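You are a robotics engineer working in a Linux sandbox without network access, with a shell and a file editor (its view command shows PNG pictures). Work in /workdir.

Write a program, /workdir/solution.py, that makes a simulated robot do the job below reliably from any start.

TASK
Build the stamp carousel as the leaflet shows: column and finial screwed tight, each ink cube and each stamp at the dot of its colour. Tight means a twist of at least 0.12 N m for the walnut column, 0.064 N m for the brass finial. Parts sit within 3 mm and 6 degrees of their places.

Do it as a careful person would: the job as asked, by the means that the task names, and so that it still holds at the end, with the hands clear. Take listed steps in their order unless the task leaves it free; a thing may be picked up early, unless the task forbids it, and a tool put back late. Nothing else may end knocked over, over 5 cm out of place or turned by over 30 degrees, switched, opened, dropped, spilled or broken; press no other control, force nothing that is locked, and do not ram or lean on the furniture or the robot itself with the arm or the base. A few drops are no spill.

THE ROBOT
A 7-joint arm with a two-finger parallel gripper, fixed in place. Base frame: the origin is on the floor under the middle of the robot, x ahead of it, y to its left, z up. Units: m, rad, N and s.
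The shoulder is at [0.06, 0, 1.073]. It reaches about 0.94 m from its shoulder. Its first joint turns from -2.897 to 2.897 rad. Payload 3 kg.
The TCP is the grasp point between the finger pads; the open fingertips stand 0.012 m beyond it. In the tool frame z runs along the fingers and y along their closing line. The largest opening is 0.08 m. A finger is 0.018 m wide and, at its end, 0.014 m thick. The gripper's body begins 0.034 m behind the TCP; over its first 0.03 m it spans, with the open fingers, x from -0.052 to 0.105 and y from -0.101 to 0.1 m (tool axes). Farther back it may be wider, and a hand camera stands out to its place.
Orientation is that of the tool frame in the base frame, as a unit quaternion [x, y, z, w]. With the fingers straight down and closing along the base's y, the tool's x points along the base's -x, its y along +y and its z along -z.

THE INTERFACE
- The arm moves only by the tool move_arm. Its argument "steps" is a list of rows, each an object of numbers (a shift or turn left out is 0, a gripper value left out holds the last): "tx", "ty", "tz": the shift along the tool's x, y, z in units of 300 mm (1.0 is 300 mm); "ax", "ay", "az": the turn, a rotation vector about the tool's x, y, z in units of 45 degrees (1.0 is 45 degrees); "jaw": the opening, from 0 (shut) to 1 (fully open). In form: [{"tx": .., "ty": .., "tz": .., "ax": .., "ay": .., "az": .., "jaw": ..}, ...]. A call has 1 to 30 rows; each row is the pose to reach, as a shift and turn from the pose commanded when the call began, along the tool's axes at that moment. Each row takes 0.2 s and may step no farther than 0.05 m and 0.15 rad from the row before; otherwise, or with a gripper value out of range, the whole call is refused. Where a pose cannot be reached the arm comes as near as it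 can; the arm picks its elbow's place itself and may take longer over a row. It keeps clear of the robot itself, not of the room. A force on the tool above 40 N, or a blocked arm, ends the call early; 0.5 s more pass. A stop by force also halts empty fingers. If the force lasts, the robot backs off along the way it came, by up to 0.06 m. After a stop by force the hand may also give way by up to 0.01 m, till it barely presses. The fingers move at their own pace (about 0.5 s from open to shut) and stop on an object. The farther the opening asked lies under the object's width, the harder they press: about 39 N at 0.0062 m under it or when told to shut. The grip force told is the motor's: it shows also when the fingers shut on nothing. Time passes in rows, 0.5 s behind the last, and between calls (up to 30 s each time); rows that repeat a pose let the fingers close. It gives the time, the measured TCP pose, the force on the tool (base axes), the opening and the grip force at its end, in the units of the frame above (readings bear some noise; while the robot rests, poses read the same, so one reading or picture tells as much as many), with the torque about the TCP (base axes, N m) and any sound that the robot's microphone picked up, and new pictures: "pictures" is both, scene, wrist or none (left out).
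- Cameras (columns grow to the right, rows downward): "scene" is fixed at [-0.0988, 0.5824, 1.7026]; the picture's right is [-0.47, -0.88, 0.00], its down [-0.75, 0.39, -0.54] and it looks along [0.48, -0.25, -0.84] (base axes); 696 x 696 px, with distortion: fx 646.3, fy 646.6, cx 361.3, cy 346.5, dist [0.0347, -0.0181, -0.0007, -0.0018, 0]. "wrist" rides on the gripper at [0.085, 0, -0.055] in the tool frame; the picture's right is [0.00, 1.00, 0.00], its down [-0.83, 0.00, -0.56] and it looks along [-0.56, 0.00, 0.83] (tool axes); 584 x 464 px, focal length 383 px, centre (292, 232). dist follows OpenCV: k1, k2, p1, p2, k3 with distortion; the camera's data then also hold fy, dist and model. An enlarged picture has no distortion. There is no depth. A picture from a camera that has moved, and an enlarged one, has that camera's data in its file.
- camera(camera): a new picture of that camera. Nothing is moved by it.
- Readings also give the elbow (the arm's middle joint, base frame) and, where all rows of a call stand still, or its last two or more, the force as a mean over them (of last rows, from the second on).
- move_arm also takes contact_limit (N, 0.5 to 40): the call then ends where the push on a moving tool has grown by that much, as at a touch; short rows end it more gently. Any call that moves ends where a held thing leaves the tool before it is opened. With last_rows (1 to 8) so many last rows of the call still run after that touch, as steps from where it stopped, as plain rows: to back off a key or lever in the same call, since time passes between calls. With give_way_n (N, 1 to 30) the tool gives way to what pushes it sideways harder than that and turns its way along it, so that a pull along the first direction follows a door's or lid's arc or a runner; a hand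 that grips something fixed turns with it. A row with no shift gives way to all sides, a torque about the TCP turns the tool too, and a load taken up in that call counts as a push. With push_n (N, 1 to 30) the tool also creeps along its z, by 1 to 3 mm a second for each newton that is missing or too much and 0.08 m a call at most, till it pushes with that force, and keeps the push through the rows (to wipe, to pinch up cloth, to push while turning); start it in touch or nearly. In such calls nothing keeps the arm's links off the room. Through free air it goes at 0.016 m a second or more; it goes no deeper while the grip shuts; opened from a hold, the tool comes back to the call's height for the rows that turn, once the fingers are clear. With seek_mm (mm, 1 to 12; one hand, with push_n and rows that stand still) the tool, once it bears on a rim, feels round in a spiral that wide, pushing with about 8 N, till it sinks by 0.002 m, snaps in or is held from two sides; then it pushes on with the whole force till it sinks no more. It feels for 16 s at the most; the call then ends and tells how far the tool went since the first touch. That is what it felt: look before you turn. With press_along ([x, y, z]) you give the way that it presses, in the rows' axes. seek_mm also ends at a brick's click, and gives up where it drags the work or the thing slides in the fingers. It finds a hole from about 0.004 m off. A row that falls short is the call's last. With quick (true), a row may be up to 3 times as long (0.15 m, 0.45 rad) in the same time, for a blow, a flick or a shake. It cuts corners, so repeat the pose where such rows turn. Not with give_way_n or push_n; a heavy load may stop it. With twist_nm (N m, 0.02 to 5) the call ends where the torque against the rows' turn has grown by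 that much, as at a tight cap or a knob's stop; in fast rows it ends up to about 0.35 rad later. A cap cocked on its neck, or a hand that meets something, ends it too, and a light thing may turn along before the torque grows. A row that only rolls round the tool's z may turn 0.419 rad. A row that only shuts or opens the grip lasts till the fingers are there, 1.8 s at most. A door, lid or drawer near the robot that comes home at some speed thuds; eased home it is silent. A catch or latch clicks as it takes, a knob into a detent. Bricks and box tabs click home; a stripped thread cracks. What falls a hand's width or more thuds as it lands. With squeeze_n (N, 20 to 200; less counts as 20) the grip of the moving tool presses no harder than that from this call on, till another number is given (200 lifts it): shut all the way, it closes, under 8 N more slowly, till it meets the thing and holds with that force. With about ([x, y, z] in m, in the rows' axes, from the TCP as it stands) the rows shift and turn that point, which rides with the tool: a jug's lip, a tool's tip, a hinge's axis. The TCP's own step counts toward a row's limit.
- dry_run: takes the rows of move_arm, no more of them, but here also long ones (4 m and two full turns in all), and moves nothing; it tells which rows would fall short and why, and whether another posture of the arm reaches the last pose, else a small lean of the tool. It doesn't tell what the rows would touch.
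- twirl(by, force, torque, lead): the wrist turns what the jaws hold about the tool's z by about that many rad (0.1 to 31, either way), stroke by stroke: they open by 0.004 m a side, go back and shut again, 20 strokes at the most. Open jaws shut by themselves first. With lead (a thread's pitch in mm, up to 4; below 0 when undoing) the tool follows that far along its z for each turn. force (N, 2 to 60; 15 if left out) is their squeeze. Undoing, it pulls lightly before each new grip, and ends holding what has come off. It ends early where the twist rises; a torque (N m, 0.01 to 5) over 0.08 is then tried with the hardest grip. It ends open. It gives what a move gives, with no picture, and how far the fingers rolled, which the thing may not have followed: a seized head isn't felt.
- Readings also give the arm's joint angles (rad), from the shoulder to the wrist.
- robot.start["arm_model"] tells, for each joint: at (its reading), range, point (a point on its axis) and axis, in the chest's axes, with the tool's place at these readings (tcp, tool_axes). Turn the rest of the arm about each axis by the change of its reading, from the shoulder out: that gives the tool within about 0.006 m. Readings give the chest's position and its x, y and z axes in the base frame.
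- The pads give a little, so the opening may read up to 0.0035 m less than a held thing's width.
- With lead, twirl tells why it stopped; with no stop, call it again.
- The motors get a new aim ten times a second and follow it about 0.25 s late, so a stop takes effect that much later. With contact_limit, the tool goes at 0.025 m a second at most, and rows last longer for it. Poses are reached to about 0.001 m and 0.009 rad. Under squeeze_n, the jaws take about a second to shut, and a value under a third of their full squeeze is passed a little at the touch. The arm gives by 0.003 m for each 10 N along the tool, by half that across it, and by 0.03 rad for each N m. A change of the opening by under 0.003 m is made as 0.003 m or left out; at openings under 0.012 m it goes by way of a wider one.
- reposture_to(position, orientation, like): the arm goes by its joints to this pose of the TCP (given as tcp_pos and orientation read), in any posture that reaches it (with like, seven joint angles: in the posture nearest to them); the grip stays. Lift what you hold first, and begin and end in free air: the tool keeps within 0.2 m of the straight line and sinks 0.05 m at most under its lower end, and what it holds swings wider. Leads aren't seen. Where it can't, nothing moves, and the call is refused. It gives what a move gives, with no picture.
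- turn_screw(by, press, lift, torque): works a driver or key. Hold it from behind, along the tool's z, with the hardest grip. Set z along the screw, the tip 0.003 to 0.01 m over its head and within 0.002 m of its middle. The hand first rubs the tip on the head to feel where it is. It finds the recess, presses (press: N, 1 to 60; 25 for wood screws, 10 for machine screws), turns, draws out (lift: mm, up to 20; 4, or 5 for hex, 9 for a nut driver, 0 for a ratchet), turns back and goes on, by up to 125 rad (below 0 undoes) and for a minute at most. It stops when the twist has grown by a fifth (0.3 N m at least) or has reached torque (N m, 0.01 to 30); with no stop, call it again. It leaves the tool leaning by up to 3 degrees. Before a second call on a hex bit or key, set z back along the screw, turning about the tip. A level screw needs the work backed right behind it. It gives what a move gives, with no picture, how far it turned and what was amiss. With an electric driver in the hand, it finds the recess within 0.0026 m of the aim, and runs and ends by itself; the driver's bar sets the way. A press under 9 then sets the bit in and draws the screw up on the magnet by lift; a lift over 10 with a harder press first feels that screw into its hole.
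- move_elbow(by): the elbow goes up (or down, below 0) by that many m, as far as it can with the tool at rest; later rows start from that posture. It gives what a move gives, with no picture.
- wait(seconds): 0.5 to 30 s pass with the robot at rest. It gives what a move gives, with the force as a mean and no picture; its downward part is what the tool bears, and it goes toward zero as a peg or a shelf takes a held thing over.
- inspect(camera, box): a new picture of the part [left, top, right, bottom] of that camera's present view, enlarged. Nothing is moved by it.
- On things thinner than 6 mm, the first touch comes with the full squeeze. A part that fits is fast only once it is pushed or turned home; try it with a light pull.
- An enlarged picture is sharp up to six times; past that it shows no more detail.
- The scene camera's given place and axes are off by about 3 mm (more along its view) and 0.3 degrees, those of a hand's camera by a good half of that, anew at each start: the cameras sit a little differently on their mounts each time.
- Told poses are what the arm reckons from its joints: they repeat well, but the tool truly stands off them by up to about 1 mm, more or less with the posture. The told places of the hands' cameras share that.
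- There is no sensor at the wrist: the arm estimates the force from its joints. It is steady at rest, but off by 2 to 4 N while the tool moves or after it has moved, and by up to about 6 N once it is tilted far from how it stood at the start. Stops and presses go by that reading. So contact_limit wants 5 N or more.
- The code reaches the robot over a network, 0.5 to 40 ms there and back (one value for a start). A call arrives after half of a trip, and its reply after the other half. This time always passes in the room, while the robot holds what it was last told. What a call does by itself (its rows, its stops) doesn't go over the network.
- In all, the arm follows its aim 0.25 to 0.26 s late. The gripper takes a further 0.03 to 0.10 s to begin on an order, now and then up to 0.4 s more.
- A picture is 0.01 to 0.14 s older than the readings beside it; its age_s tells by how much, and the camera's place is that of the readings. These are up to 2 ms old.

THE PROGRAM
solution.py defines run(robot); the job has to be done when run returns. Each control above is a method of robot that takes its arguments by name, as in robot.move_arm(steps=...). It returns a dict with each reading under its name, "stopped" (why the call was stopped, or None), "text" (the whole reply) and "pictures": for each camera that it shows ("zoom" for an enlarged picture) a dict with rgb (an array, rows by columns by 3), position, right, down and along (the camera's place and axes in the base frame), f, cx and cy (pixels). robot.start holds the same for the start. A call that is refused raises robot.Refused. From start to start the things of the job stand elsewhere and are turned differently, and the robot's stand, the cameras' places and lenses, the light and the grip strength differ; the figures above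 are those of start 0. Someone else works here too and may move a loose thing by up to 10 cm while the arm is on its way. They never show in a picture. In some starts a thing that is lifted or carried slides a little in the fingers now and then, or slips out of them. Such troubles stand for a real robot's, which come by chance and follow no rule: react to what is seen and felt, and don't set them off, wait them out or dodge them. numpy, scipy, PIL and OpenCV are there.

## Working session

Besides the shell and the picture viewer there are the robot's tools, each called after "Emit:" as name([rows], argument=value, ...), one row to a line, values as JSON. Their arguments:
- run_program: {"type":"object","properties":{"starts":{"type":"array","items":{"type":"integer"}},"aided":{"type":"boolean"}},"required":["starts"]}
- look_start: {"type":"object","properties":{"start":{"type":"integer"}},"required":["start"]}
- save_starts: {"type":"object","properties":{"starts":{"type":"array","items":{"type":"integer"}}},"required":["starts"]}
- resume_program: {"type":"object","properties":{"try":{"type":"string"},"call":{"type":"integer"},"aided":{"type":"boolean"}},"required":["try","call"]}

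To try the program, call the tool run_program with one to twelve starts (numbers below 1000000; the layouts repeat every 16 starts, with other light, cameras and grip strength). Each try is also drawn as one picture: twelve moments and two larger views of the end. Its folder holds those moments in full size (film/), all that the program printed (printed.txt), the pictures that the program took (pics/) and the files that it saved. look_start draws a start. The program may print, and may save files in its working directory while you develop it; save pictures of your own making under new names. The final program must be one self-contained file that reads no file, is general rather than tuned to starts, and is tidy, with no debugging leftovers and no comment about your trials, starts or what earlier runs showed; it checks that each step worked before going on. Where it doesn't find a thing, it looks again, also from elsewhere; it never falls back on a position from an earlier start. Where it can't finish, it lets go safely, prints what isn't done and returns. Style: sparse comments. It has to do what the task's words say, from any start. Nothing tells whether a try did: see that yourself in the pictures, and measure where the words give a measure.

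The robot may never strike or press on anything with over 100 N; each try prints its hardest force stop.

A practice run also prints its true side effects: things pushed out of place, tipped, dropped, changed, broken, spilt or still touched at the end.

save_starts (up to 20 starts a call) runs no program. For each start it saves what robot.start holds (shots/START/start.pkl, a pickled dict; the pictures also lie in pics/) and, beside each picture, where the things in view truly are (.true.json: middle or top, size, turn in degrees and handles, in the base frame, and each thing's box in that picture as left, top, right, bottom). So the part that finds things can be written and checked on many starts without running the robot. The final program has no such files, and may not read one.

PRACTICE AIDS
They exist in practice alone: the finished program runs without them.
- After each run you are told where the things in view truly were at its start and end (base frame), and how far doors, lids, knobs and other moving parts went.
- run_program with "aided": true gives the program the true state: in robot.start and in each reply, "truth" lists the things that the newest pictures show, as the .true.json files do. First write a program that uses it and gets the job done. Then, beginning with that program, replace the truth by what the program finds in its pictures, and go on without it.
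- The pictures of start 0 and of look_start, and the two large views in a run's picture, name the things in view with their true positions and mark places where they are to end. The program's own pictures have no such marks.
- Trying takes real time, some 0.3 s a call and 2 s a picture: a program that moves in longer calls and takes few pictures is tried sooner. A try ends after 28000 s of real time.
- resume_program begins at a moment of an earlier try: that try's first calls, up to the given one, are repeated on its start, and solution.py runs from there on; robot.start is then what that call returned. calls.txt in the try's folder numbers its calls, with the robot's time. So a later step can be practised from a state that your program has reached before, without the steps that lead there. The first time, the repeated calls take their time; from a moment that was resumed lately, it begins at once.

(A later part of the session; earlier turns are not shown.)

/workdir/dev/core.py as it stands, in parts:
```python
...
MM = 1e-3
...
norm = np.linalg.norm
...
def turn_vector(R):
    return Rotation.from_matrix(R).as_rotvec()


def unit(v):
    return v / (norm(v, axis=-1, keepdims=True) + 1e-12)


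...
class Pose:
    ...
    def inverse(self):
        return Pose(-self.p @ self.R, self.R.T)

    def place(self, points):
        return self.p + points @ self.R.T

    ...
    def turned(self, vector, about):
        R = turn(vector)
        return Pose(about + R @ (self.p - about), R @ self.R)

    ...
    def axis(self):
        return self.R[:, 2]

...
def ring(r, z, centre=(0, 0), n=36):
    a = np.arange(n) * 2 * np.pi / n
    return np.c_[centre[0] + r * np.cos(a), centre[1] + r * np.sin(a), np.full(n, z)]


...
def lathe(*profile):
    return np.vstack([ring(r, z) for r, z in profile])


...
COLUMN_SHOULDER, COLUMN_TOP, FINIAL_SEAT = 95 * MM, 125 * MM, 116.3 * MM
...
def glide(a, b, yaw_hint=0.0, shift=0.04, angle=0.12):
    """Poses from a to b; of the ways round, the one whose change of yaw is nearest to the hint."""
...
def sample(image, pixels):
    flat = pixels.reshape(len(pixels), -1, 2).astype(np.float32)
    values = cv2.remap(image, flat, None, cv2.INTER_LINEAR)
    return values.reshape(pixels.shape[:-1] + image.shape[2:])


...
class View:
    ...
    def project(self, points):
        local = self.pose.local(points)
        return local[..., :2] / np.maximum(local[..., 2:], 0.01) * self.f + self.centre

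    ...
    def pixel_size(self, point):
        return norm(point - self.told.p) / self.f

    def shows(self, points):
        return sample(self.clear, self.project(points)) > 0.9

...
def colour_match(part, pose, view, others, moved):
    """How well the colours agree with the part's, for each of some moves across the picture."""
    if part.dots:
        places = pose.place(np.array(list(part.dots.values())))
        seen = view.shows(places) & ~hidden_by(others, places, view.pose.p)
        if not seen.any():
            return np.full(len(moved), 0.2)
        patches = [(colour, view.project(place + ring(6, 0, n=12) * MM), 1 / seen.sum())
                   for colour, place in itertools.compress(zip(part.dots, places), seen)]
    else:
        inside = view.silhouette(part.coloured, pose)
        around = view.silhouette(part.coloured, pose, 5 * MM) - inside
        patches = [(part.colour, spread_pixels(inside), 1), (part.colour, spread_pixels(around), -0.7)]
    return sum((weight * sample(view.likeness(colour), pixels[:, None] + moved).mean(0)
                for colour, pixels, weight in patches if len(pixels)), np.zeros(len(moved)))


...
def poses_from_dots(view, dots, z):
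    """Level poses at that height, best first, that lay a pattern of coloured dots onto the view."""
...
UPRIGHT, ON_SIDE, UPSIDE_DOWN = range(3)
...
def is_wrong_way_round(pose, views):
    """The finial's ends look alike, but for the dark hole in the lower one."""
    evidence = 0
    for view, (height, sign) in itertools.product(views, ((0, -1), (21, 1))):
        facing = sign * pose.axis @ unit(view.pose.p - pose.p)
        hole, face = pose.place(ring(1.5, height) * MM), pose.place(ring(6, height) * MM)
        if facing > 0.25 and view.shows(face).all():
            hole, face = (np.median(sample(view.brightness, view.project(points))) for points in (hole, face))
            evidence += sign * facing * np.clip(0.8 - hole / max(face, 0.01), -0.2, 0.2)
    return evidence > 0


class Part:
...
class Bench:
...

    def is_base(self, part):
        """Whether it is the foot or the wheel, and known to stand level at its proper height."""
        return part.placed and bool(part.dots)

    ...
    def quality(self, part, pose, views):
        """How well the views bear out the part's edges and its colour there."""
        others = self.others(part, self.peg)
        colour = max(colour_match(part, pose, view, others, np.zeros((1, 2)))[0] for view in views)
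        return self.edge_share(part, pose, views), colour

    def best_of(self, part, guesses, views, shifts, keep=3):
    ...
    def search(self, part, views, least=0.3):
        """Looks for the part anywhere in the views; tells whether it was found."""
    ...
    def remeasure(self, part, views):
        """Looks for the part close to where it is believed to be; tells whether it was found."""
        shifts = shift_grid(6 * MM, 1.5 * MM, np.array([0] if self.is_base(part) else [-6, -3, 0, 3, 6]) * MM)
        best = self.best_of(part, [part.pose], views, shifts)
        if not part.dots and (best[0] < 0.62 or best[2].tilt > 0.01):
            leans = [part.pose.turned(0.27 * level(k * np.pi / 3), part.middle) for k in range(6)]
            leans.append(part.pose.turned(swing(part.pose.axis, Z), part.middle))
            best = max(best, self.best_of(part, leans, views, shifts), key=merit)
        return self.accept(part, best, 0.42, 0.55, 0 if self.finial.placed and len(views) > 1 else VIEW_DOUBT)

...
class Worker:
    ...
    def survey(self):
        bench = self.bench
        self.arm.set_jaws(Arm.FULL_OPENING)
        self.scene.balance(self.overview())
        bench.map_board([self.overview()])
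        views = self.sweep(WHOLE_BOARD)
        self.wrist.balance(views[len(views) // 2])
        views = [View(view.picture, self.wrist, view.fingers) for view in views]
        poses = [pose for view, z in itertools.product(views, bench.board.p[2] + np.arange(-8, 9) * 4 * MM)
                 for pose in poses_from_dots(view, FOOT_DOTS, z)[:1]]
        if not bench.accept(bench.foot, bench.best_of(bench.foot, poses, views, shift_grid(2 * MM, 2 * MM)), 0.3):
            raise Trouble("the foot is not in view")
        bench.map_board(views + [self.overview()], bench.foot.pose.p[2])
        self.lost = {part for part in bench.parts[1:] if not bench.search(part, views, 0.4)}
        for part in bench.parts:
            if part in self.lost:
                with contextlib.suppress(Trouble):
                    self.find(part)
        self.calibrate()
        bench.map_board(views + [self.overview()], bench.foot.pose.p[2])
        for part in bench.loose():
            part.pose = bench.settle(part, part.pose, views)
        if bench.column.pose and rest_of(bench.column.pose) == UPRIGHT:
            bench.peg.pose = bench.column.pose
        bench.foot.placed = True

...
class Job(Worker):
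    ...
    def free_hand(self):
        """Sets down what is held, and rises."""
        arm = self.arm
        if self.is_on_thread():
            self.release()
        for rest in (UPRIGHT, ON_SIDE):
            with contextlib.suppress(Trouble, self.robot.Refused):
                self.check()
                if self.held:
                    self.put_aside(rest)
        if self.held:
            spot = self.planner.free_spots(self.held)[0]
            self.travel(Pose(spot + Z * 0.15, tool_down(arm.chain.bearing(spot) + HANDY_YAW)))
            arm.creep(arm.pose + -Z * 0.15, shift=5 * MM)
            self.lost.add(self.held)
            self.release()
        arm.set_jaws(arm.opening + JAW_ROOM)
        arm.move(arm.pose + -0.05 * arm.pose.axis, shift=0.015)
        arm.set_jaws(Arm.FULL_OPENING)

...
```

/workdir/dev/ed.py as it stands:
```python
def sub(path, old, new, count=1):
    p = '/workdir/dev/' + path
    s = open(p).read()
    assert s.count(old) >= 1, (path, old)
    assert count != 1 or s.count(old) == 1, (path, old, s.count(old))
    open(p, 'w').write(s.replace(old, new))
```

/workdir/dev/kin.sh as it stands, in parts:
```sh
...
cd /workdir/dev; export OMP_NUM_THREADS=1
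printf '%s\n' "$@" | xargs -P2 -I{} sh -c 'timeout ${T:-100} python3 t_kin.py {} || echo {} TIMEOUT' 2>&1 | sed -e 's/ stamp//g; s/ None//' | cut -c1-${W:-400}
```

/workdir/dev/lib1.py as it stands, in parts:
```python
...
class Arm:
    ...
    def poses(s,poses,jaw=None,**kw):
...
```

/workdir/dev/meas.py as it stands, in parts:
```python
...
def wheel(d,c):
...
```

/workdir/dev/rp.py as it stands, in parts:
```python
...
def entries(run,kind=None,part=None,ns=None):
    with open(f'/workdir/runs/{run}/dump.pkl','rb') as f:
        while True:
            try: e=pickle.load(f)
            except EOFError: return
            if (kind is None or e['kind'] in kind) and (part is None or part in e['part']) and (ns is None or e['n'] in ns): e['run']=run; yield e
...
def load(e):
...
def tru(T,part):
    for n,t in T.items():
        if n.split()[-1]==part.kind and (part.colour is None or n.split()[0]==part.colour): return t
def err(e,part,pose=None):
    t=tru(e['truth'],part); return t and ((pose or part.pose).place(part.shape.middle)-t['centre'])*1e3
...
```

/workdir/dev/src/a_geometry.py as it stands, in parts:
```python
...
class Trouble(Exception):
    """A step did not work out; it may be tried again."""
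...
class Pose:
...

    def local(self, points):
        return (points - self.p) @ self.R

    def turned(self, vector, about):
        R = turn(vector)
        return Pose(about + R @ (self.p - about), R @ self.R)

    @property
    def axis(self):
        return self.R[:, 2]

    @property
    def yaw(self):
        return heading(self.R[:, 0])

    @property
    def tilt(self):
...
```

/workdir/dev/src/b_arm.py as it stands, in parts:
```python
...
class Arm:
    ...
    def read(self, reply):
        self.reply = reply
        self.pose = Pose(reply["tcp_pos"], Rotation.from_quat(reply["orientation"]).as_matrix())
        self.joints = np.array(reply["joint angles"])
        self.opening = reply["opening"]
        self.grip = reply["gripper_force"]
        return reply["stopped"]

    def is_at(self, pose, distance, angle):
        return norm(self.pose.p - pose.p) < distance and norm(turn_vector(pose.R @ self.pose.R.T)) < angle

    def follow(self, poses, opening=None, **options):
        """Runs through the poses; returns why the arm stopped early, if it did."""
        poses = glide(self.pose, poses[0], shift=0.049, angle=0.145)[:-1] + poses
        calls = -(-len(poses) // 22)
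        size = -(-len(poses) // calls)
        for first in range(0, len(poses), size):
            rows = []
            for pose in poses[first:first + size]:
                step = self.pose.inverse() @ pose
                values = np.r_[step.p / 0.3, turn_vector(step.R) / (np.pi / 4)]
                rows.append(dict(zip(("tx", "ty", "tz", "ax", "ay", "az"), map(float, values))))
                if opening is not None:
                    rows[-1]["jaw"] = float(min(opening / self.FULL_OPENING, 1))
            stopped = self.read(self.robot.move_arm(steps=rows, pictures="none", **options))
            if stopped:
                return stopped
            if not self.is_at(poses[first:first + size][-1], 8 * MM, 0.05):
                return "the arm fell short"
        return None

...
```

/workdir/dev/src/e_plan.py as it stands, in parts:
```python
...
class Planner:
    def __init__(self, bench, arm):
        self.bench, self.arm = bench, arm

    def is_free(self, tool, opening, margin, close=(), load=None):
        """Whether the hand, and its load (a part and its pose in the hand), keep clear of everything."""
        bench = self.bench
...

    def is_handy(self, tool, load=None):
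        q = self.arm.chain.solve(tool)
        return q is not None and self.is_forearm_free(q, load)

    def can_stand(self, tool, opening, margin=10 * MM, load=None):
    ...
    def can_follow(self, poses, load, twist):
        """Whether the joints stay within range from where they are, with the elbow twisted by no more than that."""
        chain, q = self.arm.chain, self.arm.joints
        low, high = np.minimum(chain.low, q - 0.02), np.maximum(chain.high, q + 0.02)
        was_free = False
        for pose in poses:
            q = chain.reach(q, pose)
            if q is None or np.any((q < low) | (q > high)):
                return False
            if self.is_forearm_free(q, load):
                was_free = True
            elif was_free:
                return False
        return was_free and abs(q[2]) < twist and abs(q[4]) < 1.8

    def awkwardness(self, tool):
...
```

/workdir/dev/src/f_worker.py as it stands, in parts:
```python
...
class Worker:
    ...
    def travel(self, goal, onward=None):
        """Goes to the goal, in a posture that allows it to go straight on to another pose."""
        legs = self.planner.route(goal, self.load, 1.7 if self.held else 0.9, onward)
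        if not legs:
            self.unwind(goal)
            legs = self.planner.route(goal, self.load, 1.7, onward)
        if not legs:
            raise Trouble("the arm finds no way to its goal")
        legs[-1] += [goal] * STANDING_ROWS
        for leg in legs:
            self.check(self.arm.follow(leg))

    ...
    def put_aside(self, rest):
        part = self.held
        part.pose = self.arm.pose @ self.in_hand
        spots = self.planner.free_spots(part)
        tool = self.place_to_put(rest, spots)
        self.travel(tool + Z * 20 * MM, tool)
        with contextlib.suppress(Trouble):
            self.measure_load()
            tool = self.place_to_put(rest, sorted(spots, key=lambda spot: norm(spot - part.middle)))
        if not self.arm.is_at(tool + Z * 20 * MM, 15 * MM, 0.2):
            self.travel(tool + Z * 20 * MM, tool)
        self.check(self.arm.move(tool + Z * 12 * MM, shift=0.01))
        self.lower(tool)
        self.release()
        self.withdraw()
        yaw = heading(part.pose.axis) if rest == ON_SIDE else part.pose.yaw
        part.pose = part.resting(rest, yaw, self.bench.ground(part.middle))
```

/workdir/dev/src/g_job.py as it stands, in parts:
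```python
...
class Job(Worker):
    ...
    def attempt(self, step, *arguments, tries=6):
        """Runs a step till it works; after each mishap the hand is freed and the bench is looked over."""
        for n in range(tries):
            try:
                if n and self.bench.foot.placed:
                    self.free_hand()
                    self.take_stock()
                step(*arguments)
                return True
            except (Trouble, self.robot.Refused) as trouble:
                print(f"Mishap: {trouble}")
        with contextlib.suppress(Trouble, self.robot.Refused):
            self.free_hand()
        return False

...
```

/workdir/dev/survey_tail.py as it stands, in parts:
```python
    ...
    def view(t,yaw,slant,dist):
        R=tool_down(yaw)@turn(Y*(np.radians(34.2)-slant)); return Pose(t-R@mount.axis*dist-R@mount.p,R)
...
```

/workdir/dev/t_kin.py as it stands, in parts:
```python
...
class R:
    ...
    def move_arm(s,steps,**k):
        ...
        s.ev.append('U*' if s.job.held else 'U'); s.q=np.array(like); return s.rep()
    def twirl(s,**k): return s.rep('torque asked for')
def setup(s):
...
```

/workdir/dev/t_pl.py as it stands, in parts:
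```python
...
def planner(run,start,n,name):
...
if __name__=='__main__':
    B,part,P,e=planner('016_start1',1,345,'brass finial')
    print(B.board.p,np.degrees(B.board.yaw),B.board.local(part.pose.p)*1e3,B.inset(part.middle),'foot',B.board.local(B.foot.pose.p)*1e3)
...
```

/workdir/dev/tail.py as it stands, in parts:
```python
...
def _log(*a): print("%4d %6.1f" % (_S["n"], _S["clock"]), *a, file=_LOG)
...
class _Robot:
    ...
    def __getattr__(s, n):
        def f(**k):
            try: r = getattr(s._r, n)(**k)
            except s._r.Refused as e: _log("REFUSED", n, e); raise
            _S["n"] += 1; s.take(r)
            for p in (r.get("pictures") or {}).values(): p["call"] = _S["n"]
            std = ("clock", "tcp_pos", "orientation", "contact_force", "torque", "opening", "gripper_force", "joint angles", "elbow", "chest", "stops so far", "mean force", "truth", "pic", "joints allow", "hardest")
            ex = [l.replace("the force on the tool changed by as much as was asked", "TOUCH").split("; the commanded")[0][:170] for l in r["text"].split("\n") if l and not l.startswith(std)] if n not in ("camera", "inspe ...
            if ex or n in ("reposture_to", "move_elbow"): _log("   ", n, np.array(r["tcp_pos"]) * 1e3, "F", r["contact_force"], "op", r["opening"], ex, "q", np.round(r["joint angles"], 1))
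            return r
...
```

View /workdir/dev/t.jpg

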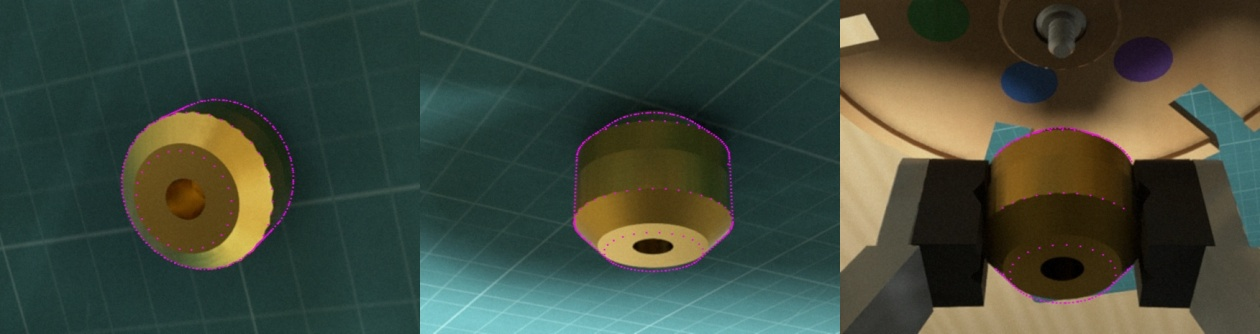

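```bash
cd /workdir/dev; cat > t_fin.py <<'E'
from rp import *
import os
rows=[]
for run in sorted(os.listdir('/workdir/runs')):
    if not os.path.exists(f'/workdir/runs/{run}/dump.pkl'): continue
    for e in entries(run,('rem','search'),'finial'):
        t=tru(e['truth'],Part('finial','brass'))
        if not t or t['tilt'] not in(0,180) or (run=='016_start1' and e['n']>340): continue
        try: B,part,V=load(e)
        except Exception as x: continue
        ok=B.remeasure(part,V) if e['kind']=='rem' else B.search(part,V)
        if not ok or norm(err(e,part))>7: continue
        pose=part.pose; out=[]
        for v in V:
            for h,sg in((0,-1),(21,1)):
                facing=sg*pose.axis@unit(v.pose.p-pose.p)
                hole,face=pose.place(lathe((1,h),(2.2,h))*MM),pose.place(ring(6,h)*MM)
                if facing>.25 and v.shows(face).all():
                    a,b=(sample(v.rgb,v.project(p)) for p in(hole,face)); m=np.median(b,axis=0)
                    out.append('f%.1f px%.1f:%.2f/%.2f'%(facing,v.pixel_size(pose.p)*1e3,np.mean(norm(a-m,axis=1))/norm(m),np.median(norm(b-m,axis=1))/norm(m)))
        rows.append((t['tilt'],run[2:].replace('start',''),e['n'],' '.join(out)))
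for r in sorted(rows): print(*r)
E
OMP_NUM_THREADS=1 timeout 550 python3 t_fin.py | awk '$1==180 || NR%2==0'
```

```text
0 3_2 130 f0.9 px1.1:0.01/0.01 f0.9 px1.1:0.01/0.02
0 3_2 339 f0.9 px1.1:0.02/0.03 f0.9 px1.1:0.01/0.01
0 3_2 710 f0.9 px1.1:0.01/0.02 f0.9 px1.1:0.01/0.01
0 3_2 1252 f0.9 px1.1:0.01/0.01 f0.9 px1.1:0.02/0.01
0 3_2 1434 f0.9 px0.5:0.01/0.01 f0.9 px0.5:0.02/0.02
0 3_9 203 f0.9 px1.1:0.01/0.01 f0.9 px1.2:0.01/0.02
0 3_9 597 f0.9 px1.2:0.01/0.02 f0.9 px1.1:0.02/0.02
0 3_9 993 f0.9 px1.2:0.02/0.02 f0.9 px1.1:0.02/0.02
0 3_9 1512 f0.8 px0.1:0.01/0.02 f0.8 px0.1:0.02/0.03
0 5_1 11 f1.0 px1.1:0.09/0.18 f0.9 px1.2:0.02/0.02
0 5_1 323 f0.8 px0.1:0.02/0.02 f0.8 px0.1:0.01/0.04
0 5_3 11 f0.9 px1.2:0.01/0.02 f1.0 px1.1:0.04/0.06
0 5_3 344 f0.9 px0.5:0.02/0.02 f0.9 px0.5:0.03/0.02
0 5_5 312 f0.8 px0.1:0.01/0.02 f0.8 px0.1:0.02/0.03
0 6_1 11 f1.0 px1.1:0.10/0.18 f0.9 px1.2:0.02/0.02
0 6_14 404 f0.8 px0.1:0.01/0.03 f0.8 px0.1:0.01/0.03
0 6_3 11 f0.9 px1.2:0.01/0.02 f1.0 px1.1:0.03/0.04
0 6_3 381 f0.9 px0.5:0.02/0.02 f0.9 px0.5:0.03/0.02
0 6_4 291 f0.8 px0.1:0.04/0.02 f0.8 px0.1:0.02/0.05
0 7_1 11 f1.0 px1.1:0.07/0.15 f0.9 px1.2:0.02/0.03
0 7_1 336 f0.8 px0.1:0.01/0.03 f0.8 px0.1:0.02/0.03
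0 7_10 10 f0.9 px1.1:0.02/0.02 f0.9 px1.1:0.01/0.01
0 7_10 351 f0.9 px0.5:0.01/0.01 f0.9 px0.5:0.01/0.01
0 7_14 623 f0.9 px0.5:0.02/0.02 f0.9 px0.5:0.02/0.02
0 7_2 286 f0.9 px1.1:0.02/0.03 f0.9 px1.1:0.01/0.01
0 7_2 362 f0.9 px1.1:0.03/0.01 f0.9 px1.1:0.01/0.01
0 7_2 438 f0.9 px1.1:0.02/0.02 f0.9 px1.1:0.01/0.01
180 5_14 11 f0.9 px1.1:0.46/0.01 f1.0 px1.0:0.26/0.02
180 5_14 104 f0.9 px1.1:0.47/0.03 f1.0 px1.1:0.24/0.03
180 5_14 122 f0.9 px1.1:0.52/0.02 f1.0 px1.1:0.25/0.01
180 5_14 140 f0.9 px1.1:0.49/0.02 f1.0 px1.1:0.30/0.01
180 5_14 158 f0.9 px1.1:0.52/0.02 f1.0 px1.1:0.23/0.02
180 5_14 176 f0.9 px1.1:0.51/0.02 f1.0 px1.1:0.26/0.03
180 5_14 268 f0.9 px1.1:0.48/0.04 f1.0 px1.1:0.22/0.03
180 5_14 286 f0.9 px1.1:0.45/0.02 f1.0 px1.1:0.27/0.02
180 5_14 304 f0.9 px1.1:0.46/0.02 f1.0 px1.1:0.28/0.02
180 5_14 322 f0.9 px1.1:0.47/0.04 f1.0 px1.1:0.25/0.02
180 5_14 340 f0.9 px1.1:0.50/0.03 f1.0 px1.1:0.26/0.03
180 6_14 11 f0.9 px1.1:0.49/0.02 f1.0 px1.0:0.30/0.03
180 6_14 326 f0.9 px0.1:0.80/0.07 f0.3 px0.1:0.89/0.02
180 6_14 342 f0.9 px1.1:0.42/0.01 f0.9 px1.1:0.32/0.03
180 6_14 352 f1.0 px0.1:0.68/0.00
180 7_14 11 f0.9 px1.1:0.55/0.02 f1.0 px1.0:0.29/0.03
180 7_14 291 f0.9 px0.1:0.79/0.07 f0.3 px0.1:0.89/0.02
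180 7_14 319 f0.9 px1.1:0.42/0.03 f0.8 px1.2:0.53/0.02
180 7_14 328 f0.9 px0.1:0.27/0.04 f0.5 px0.1:0.48/0.06
180 7_14 496 f0.9 px1.1:0.41/0.03 f0.9 px1.2:0.53/0.02
180 7_14 504 f0.9 px0.1:0.59/0.09 f0.4 px0.1:0.80/0.03
```

```bash
cd /workdir/dev; python3 - <<'E'
from ed import sub
sub('src/d_bench.py','''    """The finial's ends look alike, but for the dark hole in the lower one."""''','''    """The finial's ends look alike, but for the hole in the lower one."""''')
sub('src/d_bench.py','''        hole, face = pose.place(ring(1.5, height) * MM), pose.place(ring(6, height) * MM)
        if facing > 0.25 and view.shows(face).all():
            hole, face = (np.median(sample(view.brightness, view.project(points))) for points in (hole, face))
            evidence += sign * facing * np.clip(0.8 - hole / max(face, 0.01), -0.2, 0.2)
''','''        hole, face = pose.place(lathe((1, height), (2.2, height)) * MM), pose.place(ring(6, height) * MM)
        if facing > 0.25 and view.shows(face).all():
            hole, face = (sample(view.rgb, view.project(points)) for points in (hole, face))
            brass = np.median(face, axis=0)
            contrast = (norm(hole - brass, axis=1).mean() - np.median(norm(face - brass, axis=1))) / (norm(brass) + 1)
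            evidence += sign * facing * np.clip(contrast - 0.1, -0.1, 0.2)
''')
sub('src/d_bench.py','''        if part.dots:
            z = part.pose.p[2] if part.placed else self.board.p[2]
            return [pose for view in views if rest == UPRIGHT for pose in poses_from_dots(view, part.dots, z)[:2]]
''','''        if part.dots:
            heights = [part.pose.p[2]] if part.placed else [self.board.p[2]]
            if not part.placed and self.column.placed:
                heights.append(self.column.pose.p[2] + COLUMN_SHOULDER)
            return [pose for view, z in itertools.product(views, heights) if rest == UPRIGHT
                    for pose in poses_from_dots(view, part.dots, z)[:2]]
''')
sub('src/d_bench.py','''        best = self.best_of(part, [part.pose], views, shifts)
        if not part.dots and''','''        spins = np.arange(-10, 11) * 0.04 if part is self.wheel else [0]
        best = self.best_of(part, [part.pose.turned(part.pose.axis * spin, part.pose.p) for spin in spins], views, shifts)
        if not part.dots and''')
sub('src/d_bench.py','''    def is_base(self, part):''','''    def is_covered(self, part):
        """Whether it is the foot, and the wheel is over it."""
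        return part is self.foot and self.wheel.pose and norm((self.wheel.pose.p - part.pose.p)[:2]) < 0.08

    def is_base(self, part):''')
sub('src/f_worker.py','''        for part in bench.parts:
            if views and (part is bench.top_base or not part.placed):
''','''        for part in [bench.wheel, bench.foot, *bench.parts[2:]]:
            if views and (part is bench.top_base or not part.placed) and not bench.is_covered(part):
''')
sub('src/g_job.py','for rest in (UPRIGHT, ON_SIDE):','for rest in (UPRIGHT, ON_SIDE, UPSIDE_DOWN):')
E
./build.sh; cat > /tmp/x.py <<'E'

def run(robot):
    import time
    st=robot.start; print([k for k in st])
    cur=Pose(st["tcp_pos"], Rotation.from_quat(st["orientation"]).as_matrix())
    def rows(poses):
        out=[]
        for pose in poses:
            step=cur.inverse()@pose; out.append(dict(zip(("tx","ty","tz","ax","ay","az"),map(float,np.r_[step.p/.3,turn_vector(step.R)/(np.pi/4)]))))
        return out
    for g in (cur+Z*-.05, Pose([-.05,.15,.85],cur.R), Pose([.5,.9,1],cur.R)):
        t=time.time(); r=robot.dry_run(steps=rows(glide(cur,g))); print({k:v for k,v in r.items() if k not in('truth',)})
E
cat core.py /tmp/x.py > ../solution.py
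```

```text
(no output)
```

Emit:
resume_program(try="017_start14", call=3, aided=true)

```text
start 14: the program ran to its end; ended at 1 s after 3 calls; force stops 0; side effects: none; picture: runs/018_start14/film.png
truly, at the start (base frame, m): carousel foot middle [0.134, 0.475, 0.764], turned 0.0 degrees; red ink cube middle [-0.001, 0.48, 0.759], turned 8.0 degrees; green ink cube middle [-0.056, 0.334, 0.759], turned 137.0 degrees; blue ink cube middle [-0.001, 0.55, 0.759], turned 8.0 degrees; black ink cube middle [0.023, 0.335, 0.759], turned 47.0 degrees; notched wheel middle [-0.178, 0.508, 0.759], turned -105.0 degrees; pink flower stamp middle [0.438, 0.586, 0.781], turned -159.0 degrees; orange flower stamp middle [0.349, 0.385, 0.781], turned 0.0 degrees; yellow flower stamp middle [0.449, 0.46, 0.781], turned 0.0 degrees; green flower stamp middle [0.423, 0.378, 0.781], turned 144.0 degrees; blue flower stamp middle [0.349, 0.545, 0.781], turned 0.0 degrees; purple flower stamp middle [0.354, 0.465, 0.781], turned 0.0 degrees; walnut column middle [0.269, 0.535, 0.811], turned 0.0 degrees; brass finial middle [0.251, 0.291, 0.75], turned -124.0 degrees; teal craft board middle [0.134, 0.465, 0.751], turned 0.0 degrees
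truly, at the end (base frame, m): carousel foot middle [0.134, 0.475, 0.764], turned 0.0 degrees; red ink cube middle [-0.001, 0.48, 0.759], turned 8.0 degrees; green ink cube middle [-0.056, 0.334, 0.759], turned 137.0 degrees; blue ink cube middle [-0.001, 0.55, 0.759], turned 8.0 degrees; black ink cube middle [0.023, 0.335, 0.759], turned 47.0 degrees; notched wheel middle [-0.178, 0.508, 0.759], turned -105.0 degrees; pink flower stamp middle [0.438, 0.586, 0.781], turned -159.0 degrees; orange flower stamp middle [0.349, 0.385, 0.781], turned 0.0 degrees; yellow flower stamp middle [0.449, 0.46, 0.781], turned 0.0 degrees; green flower stamp middle [0.423, 0.378, 0.781], turned 144.0 degrees; blue flower stamp middle [0.349, 0.545, 0.781], turned 0.0 degrees; purple flower stamp middle [0.354, 0.465, 0.781], turned 0.0 degrees; walnut column middle [0.269, 0.535, 0.811], turned 0.0 degrees; brass finial middle [0.251, 0.291, 0.75], turned -124.0 degrees; teal craft board middle [0.134, 0.465, 0.751], turned 0.0 degrees
['stopped', 'text', 'clock', 'tcp_pos', 'orientation', 'contact_force', 'torque', 'opening', 'gripper_force', 'joint angles', 'elbow', 'chest position', 'chest axes', '1.00 times; it has an f, cx and cy of its own', 'truth', 'pictures', 'arm_model']
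{'stopped': None, 'text': 'every row is in reach', 'every row is in reach': '', 'pictures': {}}
{'stopped': None, 'text': "would fall short: row 7, 8, 9, 10, 11, 12 (row 7: the arm would meet the robot's body; short by 0.015 m and 0.0 rad; no clear posture reaches the last pose from here; it does with the tool turned by [-0.367, 0.367, 0.0] rad about the base axes)", 'would fall short': "row 7, 8, 9, 10, 11, 12 (row 7: the arm would meet the robot's body; short by 0.015 m and 0.0 rad; no clear posture reaches the last pose from here; it does with the tool turned by [-0.367, 0.367, 0.0] rad about the base axes)", 'pictures': {}}
{'stopped': None, 'text': 'would fall short: row 9, 10, 11, 12, 13, 14 (row 9: the arm is stretched; short by 0.013 m and 0.0 rad; no clear posture reaches the last pose from here)', 'would fall short': 'row 9, 10, 11, 12, 13, 14 (row 9: the arm is stretched; short by 0.013 m and 0.0 rad; no clear posture reaches the last pose from here)', 'pictures': {}}
```

```bash
cd /workdir/dev; cat ../runs/018_start14/calls.txt | head; python3 - <<'E'
from ed import sub
sub('src/b_arm.py','''    def follow(self, poses, opening=None, **options):
''','''    def rows(self, poses):
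        steps = [self.pose.inverse() @ pose for pose in poses]
        values = [np.r_[step.p / 0.3, turn_vector(step.R) / (np.pi / 4)].tolist() for step in steps]
        return [dict(zip(("tx", "ty", "tz", "ax", "ay", "az"), row)) for row in values]

    def would_reach(self, poses):
        some = poses[::-(len(poses) // 30 + 1)][::-1]
        return "would fall short" not in self.robot.dry_run(steps=self.rows(some))

    def follow(self, poses, **options):
''')
sub('src/b_arm.py','''            rows = []
            for pose in poses[first:first + size]:
                step = self.pose.inverse() @ pose
                values = np.r_[step.p / 0.3, turn_vector(step.R) / (np.pi / 4)]
                rows.append(dict(zip(("tx", "ty", "tz", "ax", "ay", "az"), map(float, values))))
                if opening is not None:
                    rows[-1]["jaw"] = float(min(opening / self.FULL_OPENING, 1))
            stopped = self.read(self.robot.move_arm(steps=rows, pictures="none", **options))
            if stopped:
                return stopped
            if not self.is_at(poses[first:first + size][-1], 8 * MM, 0.05):
''','''            some = poses[first:first + size]
            stopped = self.read(self.robot.move_arm(steps=self.rows(some), pictures="none", **options))
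            if stopped:
                return stopped
            if not self.is_at(some[-1], 8 * MM, 0.05):
''')
sub('src/e_plan.py','''        return was_free and abs(q[2]) < twist and abs(q[4]) < 1.8
''','''        return was_free and abs(q[2]) < twist and abs(q[4]) < 1.8 and self.arm.would_reach(poses)
''')
sub('t_kin.py','''    def twirl(s,**k)''','''    def dry_run(s,steps): assert len(steps)<=30; return {}
    def twirl(s,**k)''')
E
grep -n "opening=" src/*.py; grep -n "follow(" src/*.py | cut -c1-140
```

```text
1 1.0 s move_arm
2 1.0 s inspect
3 1.1 s inspect
4 1.1 s dry_run
5 1.2 s dry_run
6 1.2 s dry_run
src/b_arm.py:109:    def follow(self, poses, **options):
src/b_arm.py:124:        return self.follow(glide(self.pose, pose, shift=shift) + [pose] * STANDING_ROWS, **options)
src/b_arm.py:137:        return self.follow(glide(self.pose, pose, shift=shift), contact_limit=limit)
src/e_plan.py:80:    def can_follow(self, poses, load, twist):
src/e_plan.py:111:                if self.can_follow(sum(legs, []) + glide(goal, onward or goal), load, twist):
src/f_worker.py:87:            self.check(self.arm.follow(leg))
src/g_job.py:119:        self.check(arm.follow([pose.turned(-Z * a, axis) + -Z * a * lead for a in np.arange(1, 17) * 0.125]))
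```

```bash
cd /workdir/dev; python3 - <<'E'
from ed import sub
sub('src/e_plan.py','''        self.bench, self.arm = bench, arm

''','''        self.bench, self.arm = bench, arm
        self.barred = []  # tool poses to which the arm found no way

''')
sub('src/e_plan.py','''    def is_handy(self, tool, load=None):
''','''    def is_handy(self, tool, load=None):
        if any(tool.is_near(pose, 15 * MM, 0.35) for pose in self.barred):
            return False
''')
sub('src/a_geometry.py','''    @property
    def axis(self):''','''    def is_near(self, other, distance, angle):
        return norm(self.p - other.p) < distance and norm(turn_vector(other.R @ self.R.T)) < angle

    @property
    def axis(self):''')
sub('src/b_arm.py','''    def is_at(self, pose, distance, angle):
        return norm(self.pose.p - pose.p) < distance and norm(turn_vector(pose.R @ self.pose.R.T)) < angle

''','')
sub('src/f_worker.py','''        if not legs:
            raise Trouble("the arm finds no way to its goal")
''','''        if not legs:
            self.planner.barred += [goal, onward or goal]
            raise Trouble("the arm finds no way to its goal")
''')
sub('src/g_job.py','''        for n in range(tries):
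            try:''','''        self.planner.barred = []
        for n in range(tries):
            try:''')
sub('tail.py','''            for p in (r.get("pictures")''','''            if n == "dry_run":
                if "would fall short" in r: _log("    DRY", r["text"][:150])
                return r
            for p in (r.get("pictures")''')
E
sed -i 's/self\.is_at(/self.pose.is_near(/; s/self\.arm\.is_at(/self.arm.pose.is_near(/' src/*.py; grep -n "is_at\|is_near" src/*.py | cut -c1-120; ./build.sh; T=150 W=200 ./kin.sh 1 2 14 5
cat > t_wh.py <<'E'
from rp import *
for e in entries('017_start2',('rem','search'),'wheel',(275,286)):
    B,part,V=load(e); t0=time.time(); ok=B.remeasure(part,V) if e['kind']=='rem' else B.search(part,V); print(e['kind'],ok,err(e,part),np.degrees(part.pose.yaw),np.round(B.quality(part,part.pose,V),2)*100,'%.1fs'%(time.time()-t0))
E
python3 t_wh.py
```

```text
src/a_geometry.py:89:    def is_near(self, other, distance, angle):
src/b_arm.py:116:            if not self.pose.is_near(some[-1], 8 * MM, 0.05):
src/b_arm.py:125:            if self.pose.is_near(pose, 0.4 * MM, 0.006):
src/e_plan.py:69:        if any(tool.is_near(pose, 15 * MM, 0.35) for pose in self.barred):
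src/f_worker.py:327:        if not self.arm.pose.is_near(tool + Z * 20 * MM, 15 * MM, 0.2):
2 6s 360 U  
1 9s 407 green cube h14 l12 >0 orange h7 l0 >1 orange h53 l43 >0 U  
14 14s 388 brass finial h8 l32 >1 U brass finial h14 l30 >0 U U  
5 15s 425 >0 yellow h53 l12 >0 pink h53 l20 >0 blue h53 l16 >0 U  
rem True [ 0.7 -0.2  0.7] 82.11719398162133 [69. 98.] 1.5s
rem True [ 0.7 -0.4  0.3] 82.03360969767984 [ 67. 100.] 2.0s
search True [ 0.7 -0.4  0.3] 82.03367691325542 [ 67. 100.] 1.4s
```

Emit:
run_program(starts=[2,7,8,11,12,13], aided=true)

```text
start 2: the program ran to its end; ended at 1321 s after 831 calls; force stops 0; side effects: none; picture: runs/019_start2/film.png
truly, at the start (base frame, m): carousel foot middle [0.276, 0.546, 0.764], turned 0.0 degrees; red ink cube middle [0.141, 0.551, 0.759], turned 8.0 degrees; green ink cube middle [0.133, 0.407, 0.759], turned -38.0 degrees; blue ink cube middle [0.141, 0.621, 0.759], turned 8.0 degrees; black ink cube middle [0.141, 0.476, 0.759], turned -6.0 degrees; notched wheel middle [-0.087, 0.59, 0.759], turned -90.0 degrees; pink flower stamp middle [0.586, 0.611, 0.781], turned 0.0 degrees; orange flower stamp middle [0.508, 0.436, 0.781], turned -21.0 degrees; yellow flower stamp middle [0.591, 0.531, 0.781], turned 0.0 degrees; green flower stamp middle [0.636, 0.455, 0.781], turned 155.0 degrees; blue flower stamp middle [0.491, 0.636, 0.781], turned -89.0 degrees; purple flower stamp middle [0.521, 0.562, 0.781], turned 136.0 degrees; walnut column middle [0.411, 0.606, 0.811], turned 0.0 degrees; brass finial middle [0.412, 0.424, 0.759], turned 97.0 degrees; teal craft board middle [0.276, 0.536, 0.751], turned 0.0 degrees
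truly, at the end (base frame, m): carousel foot middle [0.276, 0.546, 0.764], turned 0.0 degrees; red ink cube middle [0.232, 0.501, 0.771], turned 0.0 degrees; green ink cube middle [0.32, 0.502, 0.771], turned -90.0 degrees; blue ink cube middle [0.32, 0.59, 0.771], turned -90.0 degrees; black ink cube middle [0.232, 0.59, 0.771], turned -1.0 degrees; notched wheel middle [0.276, 0.546, 0.872], turned -17.0 degrees; pink flower stamp middle [0.258, 0.488, 0.853], turned -3.0 degrees; orange flower stamp middle [0.317, 0.502, 0.853], turned 22.0 degrees; yellow flower stamp middle [0.335, 0.56, 0.853], turned 104.0 degrees; green flower stamp middle [0.293, 0.604, 0.853], turned -27.0 degrees; blue flower stamp middle [0.234, 0.589, 0.853], turned 140.0 degrees; purple flower stamp middle [0.217, 0.533, 0.853], turned 59.0 degrees; walnut column middle [0.276, 0.546, 0.829], turned 50.0 degrees; brass finial middle [0.276, 0.546, 0.893], turned 121.0 degrees; teal craft board middle [0.276, 0.536, 0.751], turned 0.0 degrees
Mishap: the brass finial slipped out of the fingers
The carousel is built.

start 7: the program ran to its end; ended at 1326 s after 852 calls; force stops 0; side effects: none; picture: runs/019_start7/film.png
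truly, at the start (base frame, m): carousel foot middle [0.134, 0.617, 0.764], turned 0.0 degrees; red ink cube middle [-0.033, 0.537, 0.759], turned -51.0 degrees; green ink cube middle [-0.115, 0.456, 0.756], turned -129.0 degrees; blue ink cube middle [-0.001, 0.692, 0.759], turned 8.0 degrees; black ink cube middle [-0.004, 0.472, 0.759], turned -86.0 degrees; notched wheel middle [-0.18, 0.587, 0.759], turned -144.0 degrees; pink flower stamp middle [0.442, 0.704, 0.781], turned -30.0 degrees; orange flower stamp middle [0.366, 0.508, 0.781], turned 38.0 degrees; yellow flower stamp middle [0.47, 0.584, 0.781], turned 172.0 degrees; green flower stamp middle [0.467, 0.503, 0.781], turned 36.0 degrees; blue flower stamp middle [0.371, 0.71, 0.781], turned -6.0 degrees; purple flower stamp middle [0.373, 0.588, 0.781], turned 26.0 degrees; walnut column middle [0.269, 0.677, 0.811], turned 0.0 degrees; brass finial middle [0.231, 0.484, 0.759], turned -173.0 degrees
truly, at the end (base frame, m): carousel foot middle [0.134, 0.617, 0.764], turned 0.0 degrees; red ink cube middle [0.09, 0.573, 0.771], turned -91.0 degrees; green ink cube middle [0.178, 0.573, 0.771], turned -180.0 degrees; blue ink cube middle [0.179, 0.661, 0.771], turned -90.0 degrees; black ink cube middle [0.09, 0.661, 0.771], turned 180.0 degrees; notched wheel middle [0.134, 0.617, 0.872], turned -43.0 degrees; pink flower stamp middle [0.094, 0.573, 0.853], turned -88.0 degrees; orange flower stamp middle [0.151, 0.56, 0.853], turned 41.0 degrees; yellow flower stamp middle [0.194, 0.603, 0.853], turned -124.0 degrees; green flower stamp middle [0.175, 0.662, 0.853], turned 173.0 degrees; blue flower stamp middle [0.118, 0.675, 0.853], turned 155.0 degrees; purple flower stamp middle [0.076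, 0.631, 0.853], turned -92.0 degrees; walnut column middle [0.134, 0.617, 0.829], turned 47.0 degrees; brass finial middle [0.134, 0.617, 0.893], turned -125.0 degrees; teal craft board middle [0.134, 0.607, 0.751], turned 0.0 degrees
The carousel is built.

start 8: the program ran to its end; ended at 1295 s after 823 calls; force stops 0; side effects: none; picture: runs/019_start8/film.png
truly, at the start (base frame, m): carousel foot middle [0.24, 0.581, 0.764], turned 0.0 degrees; red ink cube middle [0.105, 0.586, 0.759], turned 8.0 degrees; green ink cube middle [0.039, 0.42, 0.755], turned 59.0 degrees; blue ink cube middle [0.105, 0.656, 0.759], turned 8.0 degrees; black ink cube middle [0.105, 0.511, 0.759], turned -6.0 degrees; notched wheel middle [-0.112, 0.606, 0.759], turned 60.0 degrees; pink flower stamp middle [0.55, 0.646, 0.781], turned 0.0 degrees; orange flower stamp middle [0.455, 0.491, 0.781], turned 0.0 degrees; yellow flower stamp middle [0.518, 0.59, 0.781], turned -107.0 degrees; green flower stamp middle [0.527, 0.45, 0.781], turned -33.0 degrees; blue flower stamp middle [0.487, 0.678, 0.781], turned -30.0 degrees; purple flower stamp middle [0.448, 0.595, 0.781], turned -143.0 degrees; walnut column middle [0.375, 0.641, 0.811], turned 0.0 degrees; brass finial middle [0.397, 0.537, 0.759], turned -62.0 degrees; teal craft board middle [0.24, 0.571, 0.751], turned 0.0 degrees
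truly, at the end (base frame, m): carousel foot middle [0.24, 0.581, 0.764], turned 0.0 degrees; red ink cube middle [0.196, 0.537, 0.771], turned 0.0 degrees; green ink cube middle [0.284, 0.537, 0.771], turned 90.0 degrees; blue ink cube middle [0.284, 0.626, 0.771], turned -90.0 degrees; black ink cube middle [0.196, 0.625, 0.771], turned 0.0 degrees; notched wheel middle [0.24, 0.582, 0.872], turned -7.0 degrees; pink flower stamp middle [0.233, 0.523, 0.853], turned -7.0 degrees; orange flower stamp middle [0.288, 0.546, 0.853], turned 54.0 degrees; yellow flower stamp middle [0.297, 0.605, 0.853], turned 7.0 degrees; green flower stamp middle [0.249, 0.642, 0.853], turned 140.0 degrees; blue flower stamp middle [0.192, 0.618, 0.853], turned -153.0 degrees; purple flower stamp middle [0.185, 0.557, 0.853], turned 135.0 degrees; walnut column middle [0.24, 0.581, 0.829], turned 51.0 degrees; brass finial middle [0.24, 0.581, 0.893], turned -82.0 degrees; teal craft board middle [0.24, 0.571, 0.751], turned 0.0 degrees
The carousel is built.

start 11: the program ran to its end; ended at 1469 s after 965 calls; force stops 0; side effects: none; picture: runs/019_start11/film.png
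truly, at the start (base frame, m): carousel foot middle [0.311, 0.581, 0.764], turned 0.0 degrees; red ink cube middle [0.16, 0.53, 0.759], turned -180.0 degrees; green ink cube middle [0.077, 0.496, 0.759], turned 150.0 degrees; blue ink cube middle [0.176, 0.656, 0.759], turned 8.0 degrees; black ink cube middle [0.192, 0.472, 0.759], turned -55.0 degrees; notched wheel middle [-0.021, 0.614, 0.759], turned 174.0 degrees; pink flower stamp middle [0.624, 0.656, 0.781], turned 54.0 degrees; orange flower stamp middle [0.526, 0.491, 0.781], turned 0.0 degrees; yellow flower stamp middle [0.595, 0.559, 0.781], turned 107.0 degrees; green flower stamp middle [0.576, 0.462, 0.781], turned 44.0 degrees; blue flower stamp middle [0.537, 0.664, 0.781], turned 87.0 degrees; purple flower stamp middle [0.509, 0.563, 0.781], turned -176.0 degrees; walnut column middle [0.446, 0.641, 0.811], turned 0.0 degrees; brass finial middle [0.414, 0.488, 0.759], turned -87.0 degrees; teal craft board middle [0.311, 0.571, 0.751], turned 0.0 degrees
truly, at the end (base frame, m): carousel foot middle [0.311, 0.581, 0.764], turned 0.0 degrees; red ink cube middle [0.267, 0.538, 0.771], turned -180.0 degrees; green ink cube middle [0.355, 0.536, 0.771], turned 90.0 degrees; blue ink cube middle [0.356, 0.625, 0.771], turned -90.0 degrees; black ink cube middle [0.267, 0.625, 0.771], turned -90.0 degrees; notched wheel middle [0.311, 0.582, 0.872], turned 13.0 degrees; pink flower stamp middle [0.324, 0.523, 0.853], turned -7.0 degrees; orange flower stamp middle [0.368, 0.564, 0.853], turned 73.0 degrees; yellow flower stamp middle [0.355, 0.621, 0.853], turned -121.0 degrees; green flower stamp middle [0.299, 0.639, 0.853], turned -164.0 degrees; blue flower stamp middle [0.254, 0.599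, 0.853], turned 9.0 degrees; purple flower stamp middle [0.267, 0.542, 0.853], turned 136.0 degrees; walnut column middle [0.311, 0.581, 0.829], turned 46.0 degrees; brass finial middle [0.311, 0.581, 0.893], turned -84.0 degrees; teal craft board middle [0.311, 0.571, 0.751], turned 0.0 degrees
Mishap: the fingers did not close on the blue cube
Mishap: the pink stamp slipped out of the fingers
The carousel is built.

start 12: the program ran to its end; ended at 1607 s after 1064 calls; force stops 0; side effects: none; picture: runs/019_start12/film.png
truly, at the start (base frame, m): carousel foot middle [0.24, 0.581, 0.764], turned 0.0 degrees; red ink cube middle [0.105, 0.586, 0.759], turned 8.0 degrees; green ink cube middle [0.112, 0.427, 0.757], turned -35.0 degrees; blue ink cube middle [0.105, 0.656, 0.759], turned 8.0 degrees; black ink cube middle [0.088, 0.518, 0.759], turned -73.0 degrees; notched wheel middle [-0.109, 0.601, 0.759], turned -37.0 degrees; pink flower stamp middle [0.523, 0.69, 0.781], turned -105.0 degrees; orange flower stamp middle [0.455, 0.491, 0.781], turned 0.0 degrees; yellow flower stamp middle [0.527, 0.59, 0.781], turned -143.0 degrees; green flower stamp middle [0.543, 0.52, 0.781], turned -75.0 degrees; blue flower stamp middle [0.455, 0.651, 0.781], turned 0.0 degrees; purple flower stamp middle [0.46, 0.571, 0.781], turned 0.0 degrees; walnut column middle [0.375, 0.641, 0.811], turned 0.0 degrees; brass finial middle [0.381, 0.504, 0.759], turned -72.0 degrees; teal craft board middle [0.24, 0.571, 0.751], turned 0.0 degrees
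truly, at the end (base frame, m): carousel foot middle [0.241, 0.581, 0.764], turned 0.0 degrees; red ink cube middle [0.196, 0.538, 0.771], turned -91.0 degrees; green ink cube middle [0.284, 0.538, 0.771], turned 0.0 degrees; blue ink cube middle [0.284, 0.626, 0.771], turned -90.0 degrees; black ink cube middle [0.196, 0.625, 0.771], turned -90.0 degrees; notched wheel middle [0.241, 0.582, 0.872], turned -9.0 degrees; pink flower stamp middle [0.232, 0.523, 0.853], turned -99.0 degrees; orange flower stamp middle [0.288, 0.543, 0.853], turned 51.0 degrees; yellow flower stamp middle [0.296, 0.604, 0.853], turned -31.0 degrees; green flower stamp middle [0.252, 0.641, 0.853], turned 95.0 degrees; blue flower stamp middle [0.195, 0.62, 0.853], turned -125.0 degrees; purple flower stamp middle [0.184, 0.561, 0.853], turned -86.0 degrees; walnut column middle [0.241, 0.581, 0.829], turned 52.0 degrees; brass finial middle [0.241, 0.581, 0.893], turned 73.0 degrees; teal craft board middle [0.24, 0.571, 0.751], turned 0.0 degrees
Mishap: the black cube is not in its place
Mishap: the black cube is not in its place
The carousel is built.

start 13: the program ran to its end; ended at 1445 s after 924 calls; force stops 0; side effects: none; picture: runs/019_start13/film.png
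truly, at the start (base frame, m): carousel foot middle [0.17, 0.581, 0.764], turned 0.0 degrees; red ink cube middle [0.035, 0.586, 0.759], turned 8.0 degrees; green ink cube middle [-0.08, 0.47, 0.759], turned -72.0 degrees; blue ink cube middle [0.035, 0.656, 0.759], turned 8.0 degrees; black ink cube middle [0.05, 0.47, 0.759], turned -22.0 degrees; notched wheel middle [-0.154, 0.581, 0.759], turned -133.0 degrees; pink flower stamp middle [0.48, 0.646, 0.781], turned 0.0 degrees; orange flower stamp middle [0.415, 0.449, 0.781], turned 26.0 degrees; yellow flower stamp middle [0.525, 0.508, 0.781], turned -44.0 degrees; green flower stamp middle [0.614, 0.454, 0.754], turned 99.0 degrees; blue flower stamp middle [0.385, 0.651, 0.781], turned 0.0 degrees; purple flower stamp middle [0.409, 0.595, 0.781], turned -161.0 degrees; walnut column middle [0.305, 0.641, 0.811], turned 0.0 degrees; brass finial middle [0.272, 0.449, 0.759], turned 14.0 degrees; teal craft board middle [0.17, 0.571, 0.751], turned 0.0 degrees
truly, at the end (base frame, m): carousel foot middle [0.169, 0.581, 0.764], turned 0.0 degrees; red ink cube middle [0.125, 0.536, 0.771], turned 0.0 degrees; green ink cube middle [0.213, 0.536, 0.771], turned -90.0 degrees; blue ink cube middle [0.213, 0.625, 0.771], turned -90.0 degrees; black ink cube middle [0.125, 0.625, 0.771], turned -90.0 degrees; notched wheel middle [0.169, 0.581, 0.872], turned -34.0 degrees; pink flower stamp middle [0.136, 0.532, 0.853], turned -41.0 degrees; orange flower stamp middle [0.194, 0.526, 0.853], turned 47.0 degrees; yellow flower stamp middle [0.229, 0.576, 0.853], turned 41.0 degrees; green flower stamp middle [0.203, 0.631, 0.853], turned -60.0 degrees; blue flower stamp middle [0.143, 0.636, 0.853], turned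 170.0 degrees; purple flower stamp middle [0.111, 0.587, 0.853], turned 91.0 degrees; walnut column middle [0.169, 0.581, 0.829], turned 43.0 degrees; brass finial middle [0.169, 0.581, 0.893], turned 69.0 degrees; teal craft board middle [0.17, 0.571, 0.751], turned 0.0 degrees
Mishap: the fingers did not close on the black cube
The carousel is built.
```

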